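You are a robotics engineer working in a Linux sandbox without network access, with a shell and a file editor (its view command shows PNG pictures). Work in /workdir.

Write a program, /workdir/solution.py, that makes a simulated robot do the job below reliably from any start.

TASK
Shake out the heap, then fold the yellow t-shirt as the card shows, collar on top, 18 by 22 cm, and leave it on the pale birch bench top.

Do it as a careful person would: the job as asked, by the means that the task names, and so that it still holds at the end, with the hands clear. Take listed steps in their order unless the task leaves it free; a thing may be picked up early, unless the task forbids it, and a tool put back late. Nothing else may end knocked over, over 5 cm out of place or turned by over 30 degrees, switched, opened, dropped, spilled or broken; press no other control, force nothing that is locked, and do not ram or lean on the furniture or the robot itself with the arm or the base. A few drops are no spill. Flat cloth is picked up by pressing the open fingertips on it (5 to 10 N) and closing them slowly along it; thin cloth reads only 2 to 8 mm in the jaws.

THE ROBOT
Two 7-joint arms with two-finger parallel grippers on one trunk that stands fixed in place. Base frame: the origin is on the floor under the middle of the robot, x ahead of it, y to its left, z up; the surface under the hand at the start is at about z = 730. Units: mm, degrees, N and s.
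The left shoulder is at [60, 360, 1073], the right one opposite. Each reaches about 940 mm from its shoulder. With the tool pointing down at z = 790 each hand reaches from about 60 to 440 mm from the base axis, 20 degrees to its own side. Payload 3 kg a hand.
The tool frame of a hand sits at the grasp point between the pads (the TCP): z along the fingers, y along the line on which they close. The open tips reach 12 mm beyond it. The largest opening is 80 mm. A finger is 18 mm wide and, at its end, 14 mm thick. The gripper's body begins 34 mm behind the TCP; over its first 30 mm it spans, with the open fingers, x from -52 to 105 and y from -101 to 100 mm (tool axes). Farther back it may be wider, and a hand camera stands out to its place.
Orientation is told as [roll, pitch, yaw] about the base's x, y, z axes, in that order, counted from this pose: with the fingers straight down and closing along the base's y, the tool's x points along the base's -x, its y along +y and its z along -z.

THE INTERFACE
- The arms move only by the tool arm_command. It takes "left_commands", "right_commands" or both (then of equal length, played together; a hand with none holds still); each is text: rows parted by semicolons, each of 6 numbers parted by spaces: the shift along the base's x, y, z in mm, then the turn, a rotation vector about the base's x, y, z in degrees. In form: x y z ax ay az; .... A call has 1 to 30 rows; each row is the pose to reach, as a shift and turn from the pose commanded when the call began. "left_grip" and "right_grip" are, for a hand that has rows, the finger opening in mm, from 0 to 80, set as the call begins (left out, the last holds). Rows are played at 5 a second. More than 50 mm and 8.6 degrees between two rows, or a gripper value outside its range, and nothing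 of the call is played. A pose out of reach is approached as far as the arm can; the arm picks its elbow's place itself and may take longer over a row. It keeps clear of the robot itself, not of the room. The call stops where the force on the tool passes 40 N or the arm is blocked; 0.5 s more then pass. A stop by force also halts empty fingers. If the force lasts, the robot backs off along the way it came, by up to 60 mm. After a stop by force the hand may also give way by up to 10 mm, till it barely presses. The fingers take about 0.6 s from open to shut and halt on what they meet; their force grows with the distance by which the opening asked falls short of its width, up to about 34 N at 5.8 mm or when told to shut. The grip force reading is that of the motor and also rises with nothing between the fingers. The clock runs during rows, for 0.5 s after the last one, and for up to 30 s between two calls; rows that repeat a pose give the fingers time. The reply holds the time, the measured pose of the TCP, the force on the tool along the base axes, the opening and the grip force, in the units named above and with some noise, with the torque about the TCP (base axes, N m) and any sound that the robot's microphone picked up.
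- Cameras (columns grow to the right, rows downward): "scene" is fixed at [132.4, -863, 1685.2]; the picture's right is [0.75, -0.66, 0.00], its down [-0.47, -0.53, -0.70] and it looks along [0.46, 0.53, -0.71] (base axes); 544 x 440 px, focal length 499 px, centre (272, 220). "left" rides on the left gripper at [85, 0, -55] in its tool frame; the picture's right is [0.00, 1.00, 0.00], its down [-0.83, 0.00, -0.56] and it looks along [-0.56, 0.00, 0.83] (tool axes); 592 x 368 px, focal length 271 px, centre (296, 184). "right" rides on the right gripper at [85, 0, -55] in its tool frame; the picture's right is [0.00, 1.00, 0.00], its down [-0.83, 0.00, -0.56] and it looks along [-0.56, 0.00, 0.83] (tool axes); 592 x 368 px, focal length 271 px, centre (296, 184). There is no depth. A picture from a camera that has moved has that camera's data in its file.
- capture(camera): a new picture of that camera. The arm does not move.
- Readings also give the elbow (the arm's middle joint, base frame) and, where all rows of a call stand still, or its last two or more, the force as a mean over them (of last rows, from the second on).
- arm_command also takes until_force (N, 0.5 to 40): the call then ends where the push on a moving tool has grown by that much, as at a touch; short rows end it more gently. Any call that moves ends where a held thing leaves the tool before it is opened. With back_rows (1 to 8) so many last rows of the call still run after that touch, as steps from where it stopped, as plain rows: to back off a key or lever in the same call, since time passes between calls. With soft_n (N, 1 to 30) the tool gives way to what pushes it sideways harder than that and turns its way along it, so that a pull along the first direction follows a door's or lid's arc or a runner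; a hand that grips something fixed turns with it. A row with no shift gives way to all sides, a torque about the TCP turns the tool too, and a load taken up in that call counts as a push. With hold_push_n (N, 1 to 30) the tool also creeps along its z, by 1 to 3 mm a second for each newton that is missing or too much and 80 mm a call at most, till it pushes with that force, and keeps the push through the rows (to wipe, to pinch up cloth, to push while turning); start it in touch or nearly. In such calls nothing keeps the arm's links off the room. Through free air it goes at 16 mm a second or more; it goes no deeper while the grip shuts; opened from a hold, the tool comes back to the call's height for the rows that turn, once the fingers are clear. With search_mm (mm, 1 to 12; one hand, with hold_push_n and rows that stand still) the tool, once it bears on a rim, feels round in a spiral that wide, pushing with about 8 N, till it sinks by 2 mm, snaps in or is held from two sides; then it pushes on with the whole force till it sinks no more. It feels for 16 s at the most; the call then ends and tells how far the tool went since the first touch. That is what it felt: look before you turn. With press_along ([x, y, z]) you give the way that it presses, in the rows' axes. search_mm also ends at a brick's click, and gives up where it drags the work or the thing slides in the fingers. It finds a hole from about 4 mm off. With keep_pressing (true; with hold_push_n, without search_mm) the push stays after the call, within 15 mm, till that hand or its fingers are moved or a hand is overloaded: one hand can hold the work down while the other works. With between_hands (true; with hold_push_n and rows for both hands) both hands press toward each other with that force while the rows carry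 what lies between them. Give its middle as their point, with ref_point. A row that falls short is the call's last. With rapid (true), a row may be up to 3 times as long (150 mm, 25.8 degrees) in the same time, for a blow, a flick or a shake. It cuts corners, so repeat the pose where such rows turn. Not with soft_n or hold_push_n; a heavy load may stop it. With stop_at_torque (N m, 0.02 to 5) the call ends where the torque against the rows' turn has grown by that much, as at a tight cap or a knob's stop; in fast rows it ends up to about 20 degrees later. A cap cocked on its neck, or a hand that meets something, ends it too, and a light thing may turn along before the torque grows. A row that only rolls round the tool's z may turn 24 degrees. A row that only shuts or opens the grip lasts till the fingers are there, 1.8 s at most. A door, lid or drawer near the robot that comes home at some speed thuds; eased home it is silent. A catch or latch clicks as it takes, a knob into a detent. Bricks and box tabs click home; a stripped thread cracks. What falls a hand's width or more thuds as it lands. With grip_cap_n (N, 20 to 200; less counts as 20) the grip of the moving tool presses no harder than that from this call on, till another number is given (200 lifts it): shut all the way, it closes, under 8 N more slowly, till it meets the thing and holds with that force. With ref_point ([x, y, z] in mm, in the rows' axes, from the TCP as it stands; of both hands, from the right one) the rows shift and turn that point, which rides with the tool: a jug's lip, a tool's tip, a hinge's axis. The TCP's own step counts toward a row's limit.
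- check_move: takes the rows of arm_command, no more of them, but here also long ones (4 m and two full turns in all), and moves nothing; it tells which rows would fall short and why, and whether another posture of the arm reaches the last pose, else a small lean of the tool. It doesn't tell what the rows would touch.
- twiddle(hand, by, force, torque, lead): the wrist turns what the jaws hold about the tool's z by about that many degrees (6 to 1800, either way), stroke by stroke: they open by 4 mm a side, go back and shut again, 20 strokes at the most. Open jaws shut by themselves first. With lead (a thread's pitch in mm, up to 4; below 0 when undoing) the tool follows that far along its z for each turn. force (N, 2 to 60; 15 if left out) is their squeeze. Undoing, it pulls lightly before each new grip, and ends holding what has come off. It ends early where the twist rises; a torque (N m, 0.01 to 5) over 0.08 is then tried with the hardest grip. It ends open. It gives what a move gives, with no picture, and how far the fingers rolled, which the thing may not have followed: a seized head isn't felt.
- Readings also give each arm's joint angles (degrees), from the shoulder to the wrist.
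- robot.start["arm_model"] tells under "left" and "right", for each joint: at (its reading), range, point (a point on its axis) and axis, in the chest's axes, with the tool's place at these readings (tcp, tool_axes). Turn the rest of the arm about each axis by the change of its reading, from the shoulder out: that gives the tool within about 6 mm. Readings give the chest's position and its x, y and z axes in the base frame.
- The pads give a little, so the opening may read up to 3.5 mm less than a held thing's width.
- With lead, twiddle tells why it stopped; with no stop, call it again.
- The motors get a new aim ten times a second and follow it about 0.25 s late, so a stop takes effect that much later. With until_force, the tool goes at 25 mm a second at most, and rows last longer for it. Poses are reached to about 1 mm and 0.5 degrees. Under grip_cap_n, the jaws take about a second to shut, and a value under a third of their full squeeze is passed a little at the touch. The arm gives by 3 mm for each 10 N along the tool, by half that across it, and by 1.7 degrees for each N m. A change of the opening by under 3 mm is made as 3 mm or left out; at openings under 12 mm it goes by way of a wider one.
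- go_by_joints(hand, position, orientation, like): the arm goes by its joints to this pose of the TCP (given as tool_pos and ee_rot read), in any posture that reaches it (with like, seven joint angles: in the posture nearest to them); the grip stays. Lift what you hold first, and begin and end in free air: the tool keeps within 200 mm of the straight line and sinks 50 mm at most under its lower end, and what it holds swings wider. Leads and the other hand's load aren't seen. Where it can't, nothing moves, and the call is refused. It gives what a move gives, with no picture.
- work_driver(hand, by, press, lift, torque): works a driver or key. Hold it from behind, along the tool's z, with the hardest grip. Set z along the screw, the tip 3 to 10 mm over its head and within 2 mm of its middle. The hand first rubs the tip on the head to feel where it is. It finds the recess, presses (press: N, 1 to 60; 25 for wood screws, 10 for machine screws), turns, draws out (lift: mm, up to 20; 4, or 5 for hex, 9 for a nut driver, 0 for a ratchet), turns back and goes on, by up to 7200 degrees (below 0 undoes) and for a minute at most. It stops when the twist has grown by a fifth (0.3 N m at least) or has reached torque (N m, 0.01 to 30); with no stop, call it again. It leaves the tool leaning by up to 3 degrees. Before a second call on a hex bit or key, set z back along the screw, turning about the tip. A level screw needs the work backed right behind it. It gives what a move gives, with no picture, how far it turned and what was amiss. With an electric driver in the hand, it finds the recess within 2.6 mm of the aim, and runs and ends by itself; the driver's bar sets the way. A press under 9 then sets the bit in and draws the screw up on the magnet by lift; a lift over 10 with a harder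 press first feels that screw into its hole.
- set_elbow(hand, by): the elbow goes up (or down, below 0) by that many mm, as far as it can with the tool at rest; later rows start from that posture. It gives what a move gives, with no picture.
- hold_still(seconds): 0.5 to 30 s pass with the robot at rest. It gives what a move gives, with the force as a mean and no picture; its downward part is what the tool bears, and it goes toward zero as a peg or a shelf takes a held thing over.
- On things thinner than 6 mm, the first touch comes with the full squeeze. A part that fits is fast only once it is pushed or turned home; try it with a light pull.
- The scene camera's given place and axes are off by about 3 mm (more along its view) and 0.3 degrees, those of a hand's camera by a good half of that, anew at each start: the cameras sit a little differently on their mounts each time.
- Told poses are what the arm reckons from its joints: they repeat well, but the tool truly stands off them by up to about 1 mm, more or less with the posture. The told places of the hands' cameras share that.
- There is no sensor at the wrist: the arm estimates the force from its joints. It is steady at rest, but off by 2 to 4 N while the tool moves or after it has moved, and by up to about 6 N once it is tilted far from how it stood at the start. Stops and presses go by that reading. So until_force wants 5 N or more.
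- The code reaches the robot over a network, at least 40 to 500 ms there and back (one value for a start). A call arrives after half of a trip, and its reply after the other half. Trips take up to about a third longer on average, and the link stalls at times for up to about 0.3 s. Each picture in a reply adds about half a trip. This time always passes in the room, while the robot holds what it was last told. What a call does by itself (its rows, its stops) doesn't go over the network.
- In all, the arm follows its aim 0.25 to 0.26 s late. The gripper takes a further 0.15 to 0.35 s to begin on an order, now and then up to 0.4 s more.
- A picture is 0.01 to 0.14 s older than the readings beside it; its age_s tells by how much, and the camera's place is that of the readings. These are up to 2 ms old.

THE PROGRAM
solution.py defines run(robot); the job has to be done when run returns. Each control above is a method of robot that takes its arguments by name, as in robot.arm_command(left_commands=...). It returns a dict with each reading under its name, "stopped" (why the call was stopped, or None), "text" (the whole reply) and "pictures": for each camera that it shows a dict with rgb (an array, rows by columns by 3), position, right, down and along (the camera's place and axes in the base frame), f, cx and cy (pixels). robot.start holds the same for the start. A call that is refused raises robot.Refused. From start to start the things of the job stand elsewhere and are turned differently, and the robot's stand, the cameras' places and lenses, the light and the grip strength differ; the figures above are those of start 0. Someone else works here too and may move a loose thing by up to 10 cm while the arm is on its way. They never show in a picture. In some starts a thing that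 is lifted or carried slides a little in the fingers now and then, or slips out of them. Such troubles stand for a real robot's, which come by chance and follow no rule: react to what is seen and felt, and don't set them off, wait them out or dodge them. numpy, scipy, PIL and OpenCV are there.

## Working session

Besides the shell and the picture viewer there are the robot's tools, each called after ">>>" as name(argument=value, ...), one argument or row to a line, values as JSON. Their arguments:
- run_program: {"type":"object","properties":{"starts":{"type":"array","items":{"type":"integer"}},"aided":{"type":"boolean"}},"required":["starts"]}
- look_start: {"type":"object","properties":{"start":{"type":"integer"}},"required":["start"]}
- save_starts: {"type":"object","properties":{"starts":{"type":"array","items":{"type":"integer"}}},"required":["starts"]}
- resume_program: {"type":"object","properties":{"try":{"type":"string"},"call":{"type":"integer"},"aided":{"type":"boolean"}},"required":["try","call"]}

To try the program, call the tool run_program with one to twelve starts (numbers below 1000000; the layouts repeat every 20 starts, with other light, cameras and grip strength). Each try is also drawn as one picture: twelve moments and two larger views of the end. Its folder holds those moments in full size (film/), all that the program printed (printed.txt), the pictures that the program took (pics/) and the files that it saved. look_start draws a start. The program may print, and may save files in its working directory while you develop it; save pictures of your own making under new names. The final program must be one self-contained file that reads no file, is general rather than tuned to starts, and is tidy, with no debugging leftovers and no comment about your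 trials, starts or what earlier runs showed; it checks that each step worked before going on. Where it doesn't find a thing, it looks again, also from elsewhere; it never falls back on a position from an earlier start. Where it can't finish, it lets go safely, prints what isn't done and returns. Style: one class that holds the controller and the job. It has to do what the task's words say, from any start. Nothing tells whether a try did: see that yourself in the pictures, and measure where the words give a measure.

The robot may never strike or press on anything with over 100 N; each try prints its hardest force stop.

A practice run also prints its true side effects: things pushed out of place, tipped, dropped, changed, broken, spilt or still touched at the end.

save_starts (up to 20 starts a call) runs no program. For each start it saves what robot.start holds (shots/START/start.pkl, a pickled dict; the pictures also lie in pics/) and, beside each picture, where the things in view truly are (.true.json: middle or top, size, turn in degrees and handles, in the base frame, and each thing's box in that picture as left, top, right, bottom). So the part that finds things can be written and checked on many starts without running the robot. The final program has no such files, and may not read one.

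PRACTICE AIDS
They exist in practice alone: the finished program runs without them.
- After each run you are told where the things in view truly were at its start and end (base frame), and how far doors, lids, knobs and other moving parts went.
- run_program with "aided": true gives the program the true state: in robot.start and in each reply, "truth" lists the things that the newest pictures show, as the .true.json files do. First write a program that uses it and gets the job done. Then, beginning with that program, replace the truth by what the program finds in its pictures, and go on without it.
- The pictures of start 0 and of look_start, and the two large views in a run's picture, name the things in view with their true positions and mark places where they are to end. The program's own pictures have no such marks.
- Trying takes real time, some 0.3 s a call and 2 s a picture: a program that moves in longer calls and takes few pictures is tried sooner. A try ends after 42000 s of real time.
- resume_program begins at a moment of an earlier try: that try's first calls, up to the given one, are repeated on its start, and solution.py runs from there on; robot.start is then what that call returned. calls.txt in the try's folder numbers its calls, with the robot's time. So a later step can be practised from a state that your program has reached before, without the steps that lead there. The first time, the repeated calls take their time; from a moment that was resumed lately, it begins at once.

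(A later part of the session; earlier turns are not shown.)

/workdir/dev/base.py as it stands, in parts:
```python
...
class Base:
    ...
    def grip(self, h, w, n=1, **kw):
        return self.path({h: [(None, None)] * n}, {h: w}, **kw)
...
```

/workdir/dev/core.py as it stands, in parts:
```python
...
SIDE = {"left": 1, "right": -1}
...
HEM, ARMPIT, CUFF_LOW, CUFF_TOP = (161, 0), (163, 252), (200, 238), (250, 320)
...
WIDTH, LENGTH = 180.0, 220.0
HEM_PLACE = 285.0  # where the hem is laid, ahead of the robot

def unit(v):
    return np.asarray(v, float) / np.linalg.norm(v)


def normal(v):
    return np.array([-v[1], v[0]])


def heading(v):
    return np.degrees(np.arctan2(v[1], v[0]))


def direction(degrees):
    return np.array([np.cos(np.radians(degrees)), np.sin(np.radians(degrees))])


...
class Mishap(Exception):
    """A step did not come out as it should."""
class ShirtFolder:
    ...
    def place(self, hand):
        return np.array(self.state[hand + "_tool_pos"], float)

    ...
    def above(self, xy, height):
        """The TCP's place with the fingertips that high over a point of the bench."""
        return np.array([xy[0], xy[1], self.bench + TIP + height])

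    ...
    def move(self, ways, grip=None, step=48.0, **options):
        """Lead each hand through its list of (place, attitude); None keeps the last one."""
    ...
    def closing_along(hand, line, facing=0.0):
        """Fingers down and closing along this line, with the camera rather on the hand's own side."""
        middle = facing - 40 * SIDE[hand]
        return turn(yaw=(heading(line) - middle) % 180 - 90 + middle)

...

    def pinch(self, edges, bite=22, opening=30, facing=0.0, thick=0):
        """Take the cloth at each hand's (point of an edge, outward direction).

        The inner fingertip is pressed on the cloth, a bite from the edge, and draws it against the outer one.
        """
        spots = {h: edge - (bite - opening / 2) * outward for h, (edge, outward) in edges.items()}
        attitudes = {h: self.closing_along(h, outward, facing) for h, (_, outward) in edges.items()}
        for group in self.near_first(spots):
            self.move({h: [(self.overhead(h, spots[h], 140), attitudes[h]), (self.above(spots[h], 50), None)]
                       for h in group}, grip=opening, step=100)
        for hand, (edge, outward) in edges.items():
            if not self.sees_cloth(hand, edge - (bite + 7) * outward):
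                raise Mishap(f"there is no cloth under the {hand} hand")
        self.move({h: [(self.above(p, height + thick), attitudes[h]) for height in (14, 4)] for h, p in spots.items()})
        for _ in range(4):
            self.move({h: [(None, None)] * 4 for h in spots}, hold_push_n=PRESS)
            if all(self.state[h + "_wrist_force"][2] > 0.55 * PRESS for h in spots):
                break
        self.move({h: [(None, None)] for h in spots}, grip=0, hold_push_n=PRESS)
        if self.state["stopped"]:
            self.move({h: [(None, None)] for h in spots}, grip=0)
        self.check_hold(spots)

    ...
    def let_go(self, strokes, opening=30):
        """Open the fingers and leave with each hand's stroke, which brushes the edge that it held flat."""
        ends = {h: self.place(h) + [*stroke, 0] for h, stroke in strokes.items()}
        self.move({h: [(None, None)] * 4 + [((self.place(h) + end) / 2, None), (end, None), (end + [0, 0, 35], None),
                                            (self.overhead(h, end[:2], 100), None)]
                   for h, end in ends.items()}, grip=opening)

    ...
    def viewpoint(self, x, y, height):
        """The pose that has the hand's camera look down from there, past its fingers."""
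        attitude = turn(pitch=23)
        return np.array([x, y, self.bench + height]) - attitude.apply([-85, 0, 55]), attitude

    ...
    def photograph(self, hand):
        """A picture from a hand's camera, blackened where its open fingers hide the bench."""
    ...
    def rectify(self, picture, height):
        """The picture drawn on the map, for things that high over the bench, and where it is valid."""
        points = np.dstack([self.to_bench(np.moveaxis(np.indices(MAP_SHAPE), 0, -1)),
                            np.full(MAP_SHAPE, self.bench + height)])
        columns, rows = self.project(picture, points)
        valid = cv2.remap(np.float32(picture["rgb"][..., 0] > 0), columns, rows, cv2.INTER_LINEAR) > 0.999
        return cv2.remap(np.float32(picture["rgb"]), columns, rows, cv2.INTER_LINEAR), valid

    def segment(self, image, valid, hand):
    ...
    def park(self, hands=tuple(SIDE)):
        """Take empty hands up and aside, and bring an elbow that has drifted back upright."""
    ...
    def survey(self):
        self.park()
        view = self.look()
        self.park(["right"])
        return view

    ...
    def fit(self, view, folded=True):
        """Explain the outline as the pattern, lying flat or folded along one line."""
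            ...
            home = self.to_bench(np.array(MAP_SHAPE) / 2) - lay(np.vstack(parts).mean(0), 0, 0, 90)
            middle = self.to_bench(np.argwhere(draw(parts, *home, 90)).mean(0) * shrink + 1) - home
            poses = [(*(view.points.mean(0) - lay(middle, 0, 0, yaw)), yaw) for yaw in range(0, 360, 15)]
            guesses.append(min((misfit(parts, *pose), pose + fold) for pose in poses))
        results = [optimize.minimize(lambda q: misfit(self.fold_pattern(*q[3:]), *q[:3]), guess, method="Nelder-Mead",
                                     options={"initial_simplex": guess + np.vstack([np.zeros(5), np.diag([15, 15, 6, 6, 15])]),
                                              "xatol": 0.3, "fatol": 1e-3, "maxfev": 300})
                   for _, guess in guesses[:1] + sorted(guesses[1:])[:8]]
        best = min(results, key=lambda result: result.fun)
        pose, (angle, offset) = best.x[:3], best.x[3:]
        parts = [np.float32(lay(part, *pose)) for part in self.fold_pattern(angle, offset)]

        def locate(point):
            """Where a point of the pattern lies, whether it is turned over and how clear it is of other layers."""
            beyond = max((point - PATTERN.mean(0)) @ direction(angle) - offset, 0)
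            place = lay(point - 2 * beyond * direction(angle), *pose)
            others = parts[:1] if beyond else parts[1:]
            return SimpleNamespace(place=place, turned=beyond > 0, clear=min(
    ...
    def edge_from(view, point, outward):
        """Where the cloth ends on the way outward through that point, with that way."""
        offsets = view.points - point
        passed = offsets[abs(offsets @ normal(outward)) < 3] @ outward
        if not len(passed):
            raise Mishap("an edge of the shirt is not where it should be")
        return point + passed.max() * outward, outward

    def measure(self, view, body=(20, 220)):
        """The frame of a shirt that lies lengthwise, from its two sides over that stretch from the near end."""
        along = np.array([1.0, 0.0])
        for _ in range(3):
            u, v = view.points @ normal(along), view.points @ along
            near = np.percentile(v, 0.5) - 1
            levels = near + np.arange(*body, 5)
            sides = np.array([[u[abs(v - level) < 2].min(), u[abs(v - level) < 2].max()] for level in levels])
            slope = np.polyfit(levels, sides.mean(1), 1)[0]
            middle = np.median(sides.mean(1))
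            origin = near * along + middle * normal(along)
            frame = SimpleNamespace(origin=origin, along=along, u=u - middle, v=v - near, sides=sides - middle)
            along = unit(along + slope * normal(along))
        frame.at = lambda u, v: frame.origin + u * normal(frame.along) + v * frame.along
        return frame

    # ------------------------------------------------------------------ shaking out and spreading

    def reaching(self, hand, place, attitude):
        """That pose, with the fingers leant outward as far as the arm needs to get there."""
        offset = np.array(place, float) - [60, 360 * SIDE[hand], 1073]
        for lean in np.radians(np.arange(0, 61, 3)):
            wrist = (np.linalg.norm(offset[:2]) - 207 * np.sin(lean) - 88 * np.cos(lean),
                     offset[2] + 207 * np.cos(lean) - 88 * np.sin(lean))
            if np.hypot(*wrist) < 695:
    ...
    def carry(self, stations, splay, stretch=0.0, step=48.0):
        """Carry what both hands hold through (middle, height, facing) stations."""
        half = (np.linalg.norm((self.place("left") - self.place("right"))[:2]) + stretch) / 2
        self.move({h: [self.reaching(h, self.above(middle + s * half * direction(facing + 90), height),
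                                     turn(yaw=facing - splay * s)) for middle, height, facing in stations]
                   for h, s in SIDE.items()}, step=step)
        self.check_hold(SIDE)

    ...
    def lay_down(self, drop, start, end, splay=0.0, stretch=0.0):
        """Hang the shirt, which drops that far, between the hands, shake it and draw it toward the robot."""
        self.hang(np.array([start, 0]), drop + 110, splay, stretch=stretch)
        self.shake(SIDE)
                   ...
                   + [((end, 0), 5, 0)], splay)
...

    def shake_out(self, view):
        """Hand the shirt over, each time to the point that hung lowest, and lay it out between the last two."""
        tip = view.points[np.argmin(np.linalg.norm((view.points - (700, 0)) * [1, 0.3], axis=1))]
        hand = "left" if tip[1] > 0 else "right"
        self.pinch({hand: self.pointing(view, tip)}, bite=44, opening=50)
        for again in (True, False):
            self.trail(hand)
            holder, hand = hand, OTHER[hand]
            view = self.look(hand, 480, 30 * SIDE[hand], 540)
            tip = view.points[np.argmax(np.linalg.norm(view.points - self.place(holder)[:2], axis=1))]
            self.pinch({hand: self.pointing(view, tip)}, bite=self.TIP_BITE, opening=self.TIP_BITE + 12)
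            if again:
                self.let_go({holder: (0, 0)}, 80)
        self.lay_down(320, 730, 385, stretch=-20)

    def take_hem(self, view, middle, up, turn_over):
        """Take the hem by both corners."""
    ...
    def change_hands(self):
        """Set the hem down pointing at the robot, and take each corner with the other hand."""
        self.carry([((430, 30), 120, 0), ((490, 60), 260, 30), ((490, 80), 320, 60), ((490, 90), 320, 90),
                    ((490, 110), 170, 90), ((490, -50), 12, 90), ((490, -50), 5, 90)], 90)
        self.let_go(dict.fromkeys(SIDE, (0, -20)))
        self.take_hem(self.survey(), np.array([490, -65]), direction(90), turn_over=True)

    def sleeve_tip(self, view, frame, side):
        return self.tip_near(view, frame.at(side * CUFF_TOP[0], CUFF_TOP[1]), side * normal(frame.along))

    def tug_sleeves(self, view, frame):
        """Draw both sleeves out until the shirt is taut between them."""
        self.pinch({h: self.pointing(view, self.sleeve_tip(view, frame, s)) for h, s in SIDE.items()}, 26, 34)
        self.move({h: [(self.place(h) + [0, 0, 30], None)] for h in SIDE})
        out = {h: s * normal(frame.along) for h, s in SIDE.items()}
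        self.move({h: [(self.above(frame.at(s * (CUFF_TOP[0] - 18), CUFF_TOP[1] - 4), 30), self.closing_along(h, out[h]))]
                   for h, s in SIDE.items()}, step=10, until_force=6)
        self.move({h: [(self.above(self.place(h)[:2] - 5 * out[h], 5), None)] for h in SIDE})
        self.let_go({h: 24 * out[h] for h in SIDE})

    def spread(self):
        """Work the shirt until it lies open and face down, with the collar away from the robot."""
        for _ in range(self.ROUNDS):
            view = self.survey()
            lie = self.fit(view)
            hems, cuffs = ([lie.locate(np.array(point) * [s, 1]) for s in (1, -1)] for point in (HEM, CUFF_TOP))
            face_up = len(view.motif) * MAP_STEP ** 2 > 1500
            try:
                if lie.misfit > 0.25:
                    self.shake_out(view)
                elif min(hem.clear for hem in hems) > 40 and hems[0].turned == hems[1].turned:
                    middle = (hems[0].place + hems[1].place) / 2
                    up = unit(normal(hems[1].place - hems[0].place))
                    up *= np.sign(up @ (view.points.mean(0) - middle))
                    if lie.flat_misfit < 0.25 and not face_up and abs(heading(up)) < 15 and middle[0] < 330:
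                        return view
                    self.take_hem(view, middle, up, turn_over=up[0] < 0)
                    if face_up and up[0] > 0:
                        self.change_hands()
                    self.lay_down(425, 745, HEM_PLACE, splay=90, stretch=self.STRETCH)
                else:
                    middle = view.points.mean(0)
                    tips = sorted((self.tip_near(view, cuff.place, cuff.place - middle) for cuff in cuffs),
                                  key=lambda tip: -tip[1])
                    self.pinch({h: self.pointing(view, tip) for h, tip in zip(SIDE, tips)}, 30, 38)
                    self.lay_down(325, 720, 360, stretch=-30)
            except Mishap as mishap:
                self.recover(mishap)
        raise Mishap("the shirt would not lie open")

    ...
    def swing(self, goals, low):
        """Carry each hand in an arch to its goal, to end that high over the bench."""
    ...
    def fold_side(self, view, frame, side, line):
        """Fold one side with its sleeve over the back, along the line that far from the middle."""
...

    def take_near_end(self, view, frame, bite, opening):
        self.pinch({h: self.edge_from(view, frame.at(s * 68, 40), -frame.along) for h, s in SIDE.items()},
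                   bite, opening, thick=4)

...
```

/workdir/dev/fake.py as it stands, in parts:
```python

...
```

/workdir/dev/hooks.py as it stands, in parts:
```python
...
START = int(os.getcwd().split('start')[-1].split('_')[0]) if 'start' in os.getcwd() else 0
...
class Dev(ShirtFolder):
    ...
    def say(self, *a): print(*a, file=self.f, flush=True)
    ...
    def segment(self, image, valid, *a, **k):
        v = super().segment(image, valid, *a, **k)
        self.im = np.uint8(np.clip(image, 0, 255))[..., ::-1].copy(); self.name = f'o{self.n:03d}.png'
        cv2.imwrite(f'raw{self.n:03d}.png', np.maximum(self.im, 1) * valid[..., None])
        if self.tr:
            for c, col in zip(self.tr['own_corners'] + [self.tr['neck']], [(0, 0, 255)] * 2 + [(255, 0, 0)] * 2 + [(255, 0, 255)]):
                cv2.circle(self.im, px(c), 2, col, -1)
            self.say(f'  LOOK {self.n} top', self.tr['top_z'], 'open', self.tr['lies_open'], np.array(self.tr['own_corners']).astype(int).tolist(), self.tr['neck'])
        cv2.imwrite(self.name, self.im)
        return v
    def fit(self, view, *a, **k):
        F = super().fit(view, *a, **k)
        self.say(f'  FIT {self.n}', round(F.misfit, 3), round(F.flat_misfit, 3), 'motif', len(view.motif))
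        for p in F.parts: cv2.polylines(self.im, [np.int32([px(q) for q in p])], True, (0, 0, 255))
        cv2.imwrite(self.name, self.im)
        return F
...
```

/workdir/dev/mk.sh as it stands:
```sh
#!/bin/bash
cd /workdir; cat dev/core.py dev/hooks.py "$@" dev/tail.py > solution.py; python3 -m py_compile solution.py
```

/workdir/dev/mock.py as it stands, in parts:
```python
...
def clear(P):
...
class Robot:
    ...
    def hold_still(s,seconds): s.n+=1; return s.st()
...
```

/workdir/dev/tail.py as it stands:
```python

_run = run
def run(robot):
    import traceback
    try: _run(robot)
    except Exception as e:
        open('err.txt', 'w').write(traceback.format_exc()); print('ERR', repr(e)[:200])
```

View /workdir/tmp/a.png

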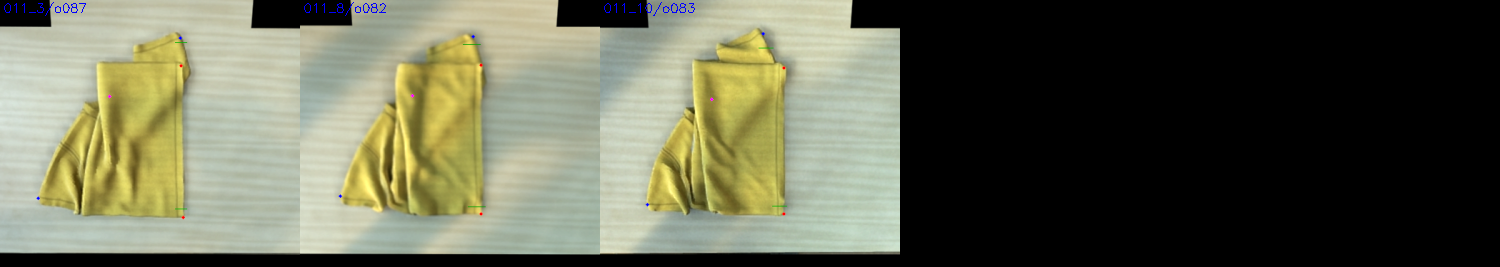

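```bash
cd /workdir; for s in 0 1 2 4 7; do echo $s $(grep LOOK runs/011_start$s/log.txt | tail -6 | cut -d' ' -f6,8 | tr '\n' '|'); done; grep -E 'fold_hem|turn_over|swing' -B1 runs/011_start7/log.txt | sed -E 's/ e\[[^|]*//g' | cut -c1-150; ls runs/011_start7/pics | tail -4; python3 - <<'E'
import cv2,numpy as np
ims=[cv2.imread(f'runs/011_start{s}/film.png')[600:,640:] for s in (0,2,4,7)]
cv2.imwrite('tmp/a.png',np.vstack([np.hstack(ims[:2]),np.hstack(ims[2:])]))
E
python3 -c "
import json;print([t for t in json.load(open('$(ls shots/0/pics/*scene.true.json)')) if 'shirt' in str(t)])" | cut -c1-900
```

```text
0 753.0 0.98|751.0 0.97|755.0 0.74|759.0 0.54|766.0 0.28|761.0 0.32|
1 752.0 0.97|747.0 0.98|758.0 0.74|761.0 0.53|773.0 0.28|768.0 0.33|
2 750.0 1.0|755.0 0.96|754.0 0.73|757.0 0.52|769.0 0.26|768.0 0.29|
4 753.0 0.98|749.0 0.99|755.0 0.74|758.0 0.52|773.0 0.26|763.0 0.3|
7 750.0 0.98|751.0 0.97|754.0 0.72|755.0 0.52|768.0 0.27|763.0 0.29|
[89 1471s t=179.0] pinch<pinch  | l [590,237,744] [0,0,-3] F7.3 w2.7| r [291,152,745] [0,0,-3] F7.1 w3.0
[90 1515s t=182.9] swing<fold_side  | l [573,-50,750] [0,0,-3] F0.9 w2.7| r [288,66,752] [0,0,-3] F2.7 w3.0
--
[103 1592s t=203.7] pinch<pinch  | l [278,-139,745] [0,0,-3] F6.9 w2.4| r [574,-232,745] [0,0,-3] F7.1 w2.9
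[104 1645s t=207.8] swing<fold_side  | l [283,-48,750] [0,0,-3] F-1.7 w2.4| r [585,12,750] [0,0,-3] F0.7 w2.9
--
[116 1802s t=231.6] pinch<pinch  | l [271,72,747] [0,0,-91] F5.9 w4.0| r [265,-64,746] [0,0,89] F6.5 w1.9
[117 1851s t=235.6] swing<fold_hem  | l [656,64,755] [0,0,-91] F2.0 w3.8| r [655,-74,755] [0,0,89] F-0.6 w1.9
[118 1901s t=239.3] let_go<fold_hem  | l [684,63,842] [0,0,-91] F-1.2 w29.9| r [683,-74,843] [0,0,89] F-0.4 w30.1
--
[129 1977s t=254.1] pinch<pinch  | l [496,72,752] [1,0,-95] F8.0 w7.7| r [488,-63,751] [0,0,85] F6.6 w6.7
[130 2044s t=259.0] carry<turn_over  | l [378,68,944] [-1,0,-90] F-2.1 w6.2| r [378,-68,944] [0,0,90] F1.1 w6.7
[131 2085s t=262.6] carry<turn_over  | l [615,67,756] [0,0,-90] F8.4 w6.2| r [616,-67,756] [0,0,90] F5.8 w6.9
[132 2130s t=266.6] let_go<turn_over  | l [646,68,840] [0,0,-90] F-0.3 w36.3| r [645,-68,841] [0,0,90] F1.2 w35.8
156_right.json
156_right.png
168_right.json
168_right.png
[]
```

View /workdir/runs/011_start7/film.png

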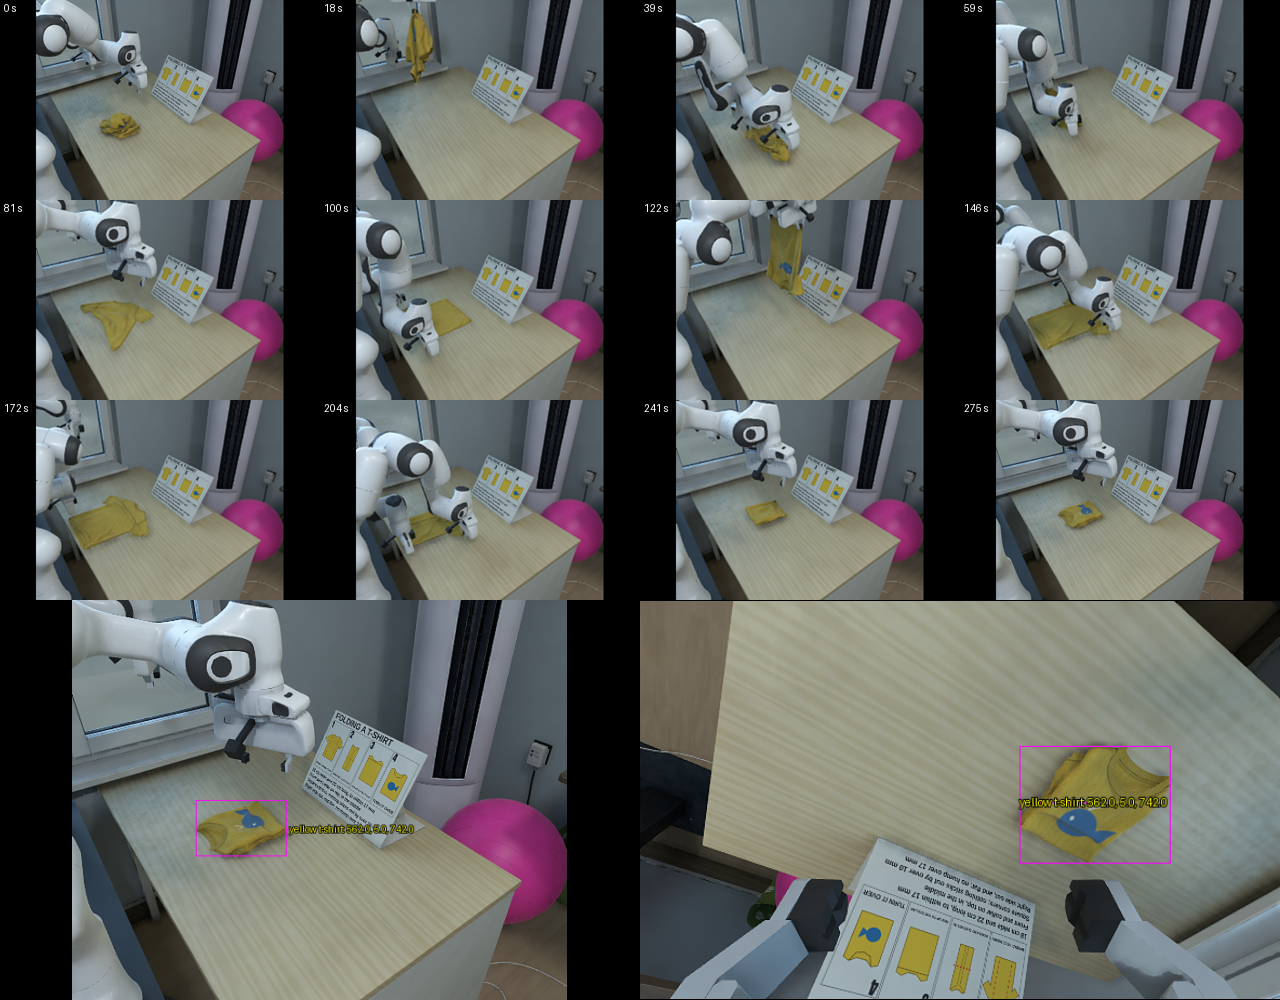

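```bash
cd /workdir; python3 -c "
import json,glob
d=json.load(open(glob.glob('shots/0/pics/*scene.true.json')[0]))
print(str(d)[:1500])"; ls tmp | head -30; ls runs/002_start0/pics
```

```text
{'time_s': 0.0, 'things': [{'name': 'pale birch bench top', 'top': [650.0, -30.0, 730.0], 'size': [1200.0, 790.0], 'yaw': -90.0}, {'name': 'yellow t-shirt', 'centre': [487.0, -99.0, 762.0], 'corners': [[588.0, -150.0, 734.0], [439.0, 18.0, 738.0], [389.0, -55.0, 732.0], [558.0, -199.0, 734.0]], 'top_z': 841.0, 'own_corners': [[566.0, -95.0, 731.0], [494.0, -104.0, 731.0], [438.0, -1.0, 731.0], [542.0, -176.0, 731.0]], 'lies_open': 0.21, 'neck': [403.0, -77.0, 735.0], 'box': [132, 224, 226, 285]}, {'name': 'folding card', 'centre': [905.0, -131.0, 863.0], 'size': [420.0, 193.0, 265.0], 'yaw': -84.0, 'tilt': 0, 'foot_top_z': [730.0, 995.0], 'box': [233, 74, 399, 247]}]}
0.png
a.png
all.png
col.py
f.py
f0.png
f1.png
f2.png
f3.png
f4.png
f5.png
f6.png
f7.png
mock_start0
mock_start1
mock_start2
mock_start3
000_left.json
000_left.png
000_right.json
000_right.png
000_scene.json
000_scene.png
002_right.json
002_right.png
004_right.json
004_right.png
007_right.json
007_right.png
009_right.json
009_right.png
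016_scene.json
016_scene.png
018_left.json
018_left.png
```

```bash
cd /workdir; python3 dev/mont.py 2 700 runs/002_start0/pics/002_right.png runs/002_start0/pics/004_right.png
```

```text
(no output)
```

View /workdir/tmp/a.png

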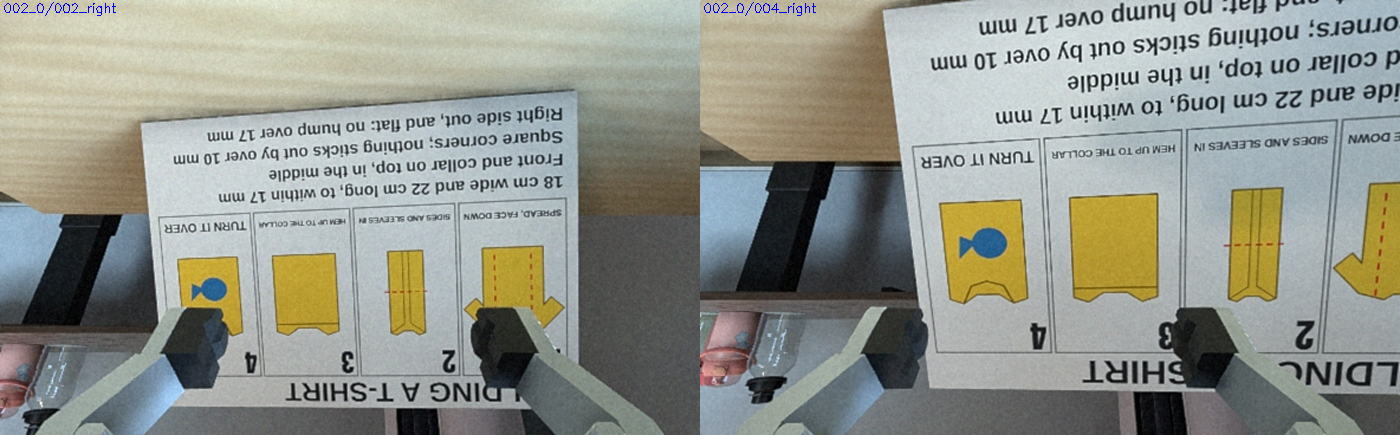

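```bash
cd /workdir; cat > dev/lib.py <<'E'
import sys, glob, re, json, cv2, numpy as np
exec(open('/workdir/dev/core.py').read())
class R0: start = {}
B = ShirtFolder(R0)
def load(f):
    im = cv2.imread(f); return B.segment(np.float32(im[..., ::-1]), im[..., 0] > 0, 'right')
def pic(f):
    j = json.load(open(f[:-4] + '.json')); return j, cv2.imread(f)[..., ::-1]
E
cat > tmp/c.py <<'E'
exec(open('/workdir/dev/lib.py').read())
for s in (0,1,2,4,7):
    fs=sorted(glob.glob(f'runs/011_start{s}/raw*.png'))[-6:]
    v0=load(fs[0]); f0=B.measure(v0,(40,215))
    fr=B.measure(load(fs[1]),(40,215)); print(s,'first',round(f0.v.max()),round(f0.u.min()),round(f0.u.max()),round(f0.v[f0.u.argmax()]),round(f0.v[f0.u.argmin()]))
    for f in fs[2:4]:
        v=load(f); u=(v.points-fr.origin)@normal(fr.along); w=(v.points-fr.origin)@fr.along
        print('   ',[(round(u[abs(w-l)<2].max()),round(u[abs(w-l)<2].min())) for l in (15,110,210,310,395)])
E
python3 tmp/c.py; cat runs/011_start7/pics/168_right.json | head -c 600
```

```text
0 first 437 -235 245 335 335
    [(92, -148), (98, -152), (97, -153), (93, -242), (89, -115)]
    [(90, -96), (104, -93), (109, -84), (111, -80), (109, -76)]
1 first 436 -238 242 311 331
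    [(97, -148), (98, -151), (94, -150), (98, -224), (95, -121)]
    [(92, -88), (97, -95), (95, -94), (100, -89), (99, -85)]
2 first 441 -244 244 323 338
    [(95, -142), (98, -146), (96, -146), (93, -233), (96, -97)]
    [(92, -78), (98, -85), (102, -78), (102, -75), (105, -71)]
4 first 436 -238 242 320 337
    [(95, -151), (96, -150), (93, -151), (94, -231), (92, -109)]
    [(92, -93), (97, -87), (101, -78), (105, -72), (102, -72)]
7 first 440 -241 245 326 329
    [(82, -154), (86, -152), (85, -152), (85, -225), (82, -121)]
    [(81, -94), (89, -93), (91, -91), (94, -84), (92, -78)]
{"position": [489.5, 0.4, 1300.1], "right": [0.0047, 1.0, -0.0026], "down": [0.9805, -0.0041, 0.1967], "along": [0.1966, -0.0034, -0.9805], "f": 271.3, "cx": 296.0, "cy": 184.0, "age_s": 0.024}
```

```bash
cd /workdir
python3 - <<'E'
s=open('dev/core.py').read()
s=s.replace("def pinch(self, edges, bite=22, opening=30, facing=0.0, thick=0):","def pinch(self, edges, bite=22, opening=30, facing=0.0, thick=0, tilt=0):")
s=s.replace("""        attitudes = {h: self.closing_along(h, outward, facing) for h, (_, outward) in edges.items()}
""","""        attitudes = {h: Rotation.from_rotvec([*(tilt * normal(outward)), 0], degrees=True)
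                     * self.closing_along(h, outward, facing) for h, (_, outward) in edges.items()}
""")
s=s.replace("bite=44, opening=50)","bite=44, opening=50, thick=15)")
a=s.index("        self.carry([((430, 30)"); b=s.index("    def sleeve_tip")
s=s[:a]+'''        self.carry([((430, 10), 130, 0), ((500, 20), 460, 0), ((490, 20), 460, 30), ((480, 30), 460, 60),
                    ((480, 40), 460, 90), ((480, 50), 450, 90), ((480, 50), 450, 90), ((480, 90), 400, 90),
                    ((480, 110), 170, 90), ((480, -50), 12, 90), ((480, -50), 5, 90)], 90, step=40)
        self.let_go(dict.fromkeys(SIDE, (0, -20)))
        self.take_hem(self.survey(), np.array([480, -65]), direction(90), turn_over=True)

'''+s[b:]
s=s.replace("""        best = min(results, key=lambda result: result.fun)
""","""        best = results[0] if results[0].fun < 0.22 else min(results, key=lambda result: result.fun)
""")
s=s.replace("lie.flat_misfit < 0.25 and","lie.flat_misfit < 0.22 and")
s=s.replace("self.lay_down(425, 745, HEM_PLACE, splay=90","self.lay_down(425, 748, HEM_PLACE + self.BITE, splay=90").replace("HEM_PLACE = 285.0","HEM_PLACE = 278.0")
a=s.index("    def measure("); b=s.index("    # ------------------------------------------------------------------ shaking")
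s=s[:a]+'''    def measure(self, view, body, weights=(0.5, 0.5)):
        """The frame of a shirt that lies lengthwise, from its two sides over that stretch from the near end."""
        along = np.array([1.0, 0.0])
        for _ in range(3):
            u, v = view.points @ normal(along), view.points @ along
            near = np.percentile(v, 0.5) - 1
            levels = near + np.arange(*body, 5)
            if levels[-1] > v.max():
                raise Mishap("the shirt is shorter than it should be")
            sides = np.array([[u[abs(v - level) < 2].min(), u[abs(v - level) < 2].max()] for level in levels])
            slope = np.polyfit(levels, sides @ weights, 1)[0]
            middle = np.median(sides @ weights)
            origin = near * along + middle * normal(along)
            frame = SimpleNamespace(origin=origin, along=along, u=u - middle, v=v - near, sides=sides - middle)
            along = unit(along + slope * normal(along))
        frame.at = lambda u, v: frame.origin + u * normal(frame.along) + v * frame.along
        return frame

'''+s[b:]
s=s.replace("""        self.move({h: [(self.place(h) + [0, 0, 30], None)] for h in SIDE})
""","""        self.move({h: [(self.place(h) + [0, 0, 18], None)] for h in SIDE})
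""").replace("frame.at(s * (CUFF_TOP[0] - 18), CUFF_TOP[1] - 4), 30)","frame.at(s * (CUFF_TOP[0] - 24), CUFF_TOP[1] + 6), 18)").replace("self.place(h)[:2] - 5 * out[h], 5)","self.place(h)[:2] - 2 * out[h], 5)")
s=s.replace("for h, s in SIDE.items()}, 26, 34)","for h, s in SIDE.items()}, 22, 30)")
a=s.index("    def take_near_end")
s=s[:a]+'''    def take_end(self, view, frame, end, bite, opening, thick, tilt):
        """Take the far (1) or the near (-1) end near both corners."""
        self.pinch({h: self.edge_from(view, frame.at(s * self.U, 100), end * frame.along) for h, s in SIDE.items()},
                   bite, opening, thick=thick, tilt=tilt)

    def fold_hem(self, view, frame):
        """Draw the strip straight and fold its hem up to the collar."""
        bite, draw = 22, 25
        self.take_end(view, frame, -1, bite, bite + 10, 4, self.HEM_TILT)
        self.move({h: [(self.above(frame.at(s * self.U, 6 - draw), 8), self.closing_along(h, frame.along))]
                   for h, s in SIDE.items()}, step=12)
        self.swing({h: frame.at(s * self.U, frame.v.max() - draw - 20 - bite - 8) for h, s in SIDE.items()}, 14)
        self.let_go(dict.fromkeys(SIDE, 28 * frame.along))

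    def turn_over(self, view, frame):
        """Lift the folded shirt by its open end, where the fingers keep the layers together, and lay it on its back."""
        self.take_end(view, frame, 1, self.END_BITE, self.END_BITE + 12, 10, self.END_TILT)
        self.carry([((x, 0), height, 0) for x, height in ((655, 40), (625, 120), (600, 205), (600, 205), (590, 175),
                                                          (400, 25), (385, 14))], 90, step=25)
        self.let_go(dict.fromkeys(SIDE, (-40, 0)), 40)
'''
open('dev/core.py','w').write(s)
h=open('dev/hooks.py').read()
h=h.replace("self.tr['neck'])\n        cv2","self.tr['neck'], 'C', np.array(self.tr['corners']).astype(int).tolist(), self.tr['centre'])\n        cv2")
h=h.replace("self.say(f'  FIT {self.n}'","self.say(f'  FIT {int(self.name[1:4]) + 1}'")
open('dev/hooks.py','w').write(h)
E
cat > dev/r2.py <<'E'

def prof(b, tag, fr):
    b.say('  ' + tag, 'L', round(fr.v.max()), 'w', np.round(np.ptp(fr.sides, axis=1)[np.linspace(0, len(fr.sides) - 1, 5).astype(int)]), 'u', round(fr.u.min()), round(fr.u.max()), np.round(fr.origin), round(heading(fr.along), 1))

def closeup(b, view):
    c = view.points.mean(0)
    for dy in (-60, 60, 0):
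        b.move({'right': [b.viewpoint(c[0] - 15, c[1] + dy, 330)]}, grip=80, step=110)
        b.robot.hold_still(seconds=0.5)
        p = b.photograph('right')
    view = b.segment(*b.rectify(p, 10), 'right')
    b.park(['right'])
    return view

def folds(b, view):
    fr = b.measure(view, (40, 215)); prof(b, 'FLAT', fr)
    b.fold_side(view, fr, 1, 90)
    view = b.survey()
    fr = b.measure(view, (20, 390), (0, 1)); prof(b, 'HALF', fr)
    b.fold_side(view, fr, -1, 178)
    view = b.survey()
    fr = b.measure(view, (20, 390)); prof(b, 'STRIP', fr)
    if START % 4 == 3:
        b.take_end(view, fr, 1, 26, 36, 4, 5)
        b.swing({h: fr.at(s * b.U, 32) for h, s in SIDE.items()}, 14)
        b.let_go(dict.fromkeys(SIDE, -30 * fr.along))
    else:
        b.fold_hem(view, fr)
        view = b.survey()
        fr = b.measure(view, (20, 180)); prof(b, 'PACK', fr)
        b.turn_over(view, fr)
    view = closeup(b, b.survey())
    prof(b, 'DONE', b.measure(view, (35, 195)))

def run(robot):
    b = Dev(robot)
    b.ROUNDS = 7
    b.BITE = 17
    b.TIP_BITE = 24
    b.STRETCH = 6
    b.U = 70
    b.RISE = (0.8, 0.92)[START // 4 % 2]
    b.HEM_TILT = (0, 5)[START // 2 % 2]
    b.END_BITE, b.END_TILT = ((40, 0), (40, 7), (30, 7), (0, 0))[START % 4]
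    view = b.spread()
    fr = b.measure(view, (40, 215))
    if min(fr.u.max(), -fr.u.min()) < 232:
        b.tug_sleeves(view, fr)
        view = b.survey(); b.fit(view)
    folds(b, view)
E
dev/mk.sh dev/fake.py dev/r2.py; SEQ="008_8/003 008_8/013 008_8/023 011_8/037 011_8/052 011_8/066 011_8/082 008_8/077 @F @H @S @P @P" python3 dev/mock.py 1 2>&1 | grep -v "36, 'wrist\|40, 'wrist" | tail -22;  dev/mk.sh dev/r2.py
```

```text
           ~~~~~~~~~~~~~^^^^^^^^
    return _quantile_unchecked(
        a, q, axis, out, overwrite_input, method, keepdims, weights)
    return _ureduce(a,
                    func=_quantile_ureduce_func,
    ...<5 lines>...
                    overwrite_input=overwrite_input,
                    method=method)
    r = func(a, **kwargs)
    result = _quantile(arr,
                       quantiles=q,
    ...<2 lines>...
                       out=out,
                       weights=wgt)
    slices_having_nans = np.isnan(arr[-1, ...])
                                  ~~~^^^^^^^^^
IndexError: index -1 is out of bounds for axis 0 with size 0
```

```bash
cd /workdir; dev/mk.sh dev/fake.py dev/r2.py; SEQ="008_8/003 008_8/013 008_8/023 011_8/037 011_8/052 011_8/066 011_8/082 008_8/077 @F @H @S @P @P" python3 dev/mock.py 1 2>/dev/null | grep -v "36, 'wrist\|40, 'wrist" | tail -14; grep -v '^\[' tmp/mock_start1/log.txt; dev/mk.sh dev/r2.py
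```

```text
51 ['let_go', 'lay_down'] (49, 'fore', 'fore', 4, [[283, 143, 748], [283, -143, 748]]) reach 230 416
55 ['pinch', 'pinch'] (100, 'wrist', 'wrist', 3, [[286, 100, 883], [287, -100, 883]]) reach 217 356
56 ['pinch', 'pinch'] (4, 'fore', 'fore', 0, [[252, 139, 757], [255, -136, 757]]) reach 381 403
57 ['pinch', 'pinch'] (13, 'fore', 'fore', 0, [[252, 139, 747], [255, -136, 747]]) reach 399 403
58 ['pinch', 'pinch'] (13, 'fore', 'fore', 0, [[252, 139, 747], [255, -136, 747]]) reach 399 403
59 ['carry', 'change_hands'] (46, 'wrist', 'fore', 26, [[342, 40, 1203], [617, 40, 1203]]) reach 244 687
60 ['carry', 'change_hands'] (59, 'wrist', 'fore', 0, [[342, 90, 1143], [617, 90, 1143]]) reach 293 687
61 ['let_go', 'change_hands'] (52, 'flange', 'fore', 8, [[342, -69, 843], [617, -70, 843]]) reach 426 563
62 ['park', 'survey'] (62, 'flange', 'fore', 0, [[342, -69, 843], [599, -102, 880]]) reach 420 510
74 ['let_go', 'lay_down'] (93, 'fore', 'fore', 5, [[271, 170, 748], [271, -170, 748]]) reach 213 403
95 ['let_go', 'fold_side'] (60, 'fore', 'flange', 8, [[587, -74, 843], [287, 14, 843]]) reach 351 606
106 ['let_go', 'fold_side'] (62, 'flange', 'fore', 8, [[287, -10, 843], [592, 78, 843]]) reach 347 612
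  FIT 3 1.0 1.0 motif 0
  FIT 31 0.075 0.559 motif 1792
  FIT 43 0.049 0.409 motif 0
  FIT 54 0.047 0.047 motif 1909
  FIT 77 0.205 0.205 motif 0
  FIT 88 0.013 0.013 motif 0
  FLAT L 436 w [321. 324. 324. 324. 327.] u -249 249 [273.   0.] -0.0
  HALF L 436 w [250. 252. 254. 322. 248.] u -339 0 [272.  90.] 0.0
  STRIP L 436 w [180. 180. 180. 180. 180.] u -90 90 [272.   0.] 0.0
  PACK L 223 w [180. 180. 180. 180. 180.] u -90 90 [486.   0.] 0.0
```

```bash
cd /workdir; python3 - <<'E'
s=open('dev/core.py').read()
s=s.replace("((480, 40), 460, 90), ((480, 50), 450, 90), ((480, 50), 450, 90), ((480, 90), 400, 90),","((480, 55), 460, 78), ((480, 65), 450, 82), ((480, 75), 440, 85), ((480, 95), 400, 90),")
open('dev/core.py','w').write(s)
E
dev/mk.sh dev/fake.py dev/r2.py; SEQ="008_8/003 008_8/013 008_8/023 011_8/037 011_8/052 011_8/066 011_8/082 008_8/077 @F @H @S @P @P" python3 dev/mock.py 3 2>/dev/null | grep change_h; dev/mk.sh dev/r2.py
```

```text
59 ['carry', 'change_hands'] (60, 'wrist', 'fore', 29, [[342, 95, 1143], [617, 95, 1143]]) reach 244 690
60 ['carry', 'change_hands'] (62, 'wrist', 'fore', 0, [[342, 97, 1104], [617, 97, 1104]]) reach 293 677
61 ['let_go', 'change_hands'] (52, 'flange', 'fore', 8, [[342, -70, 843], [617, -70, 843]]) reach 426 563
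```

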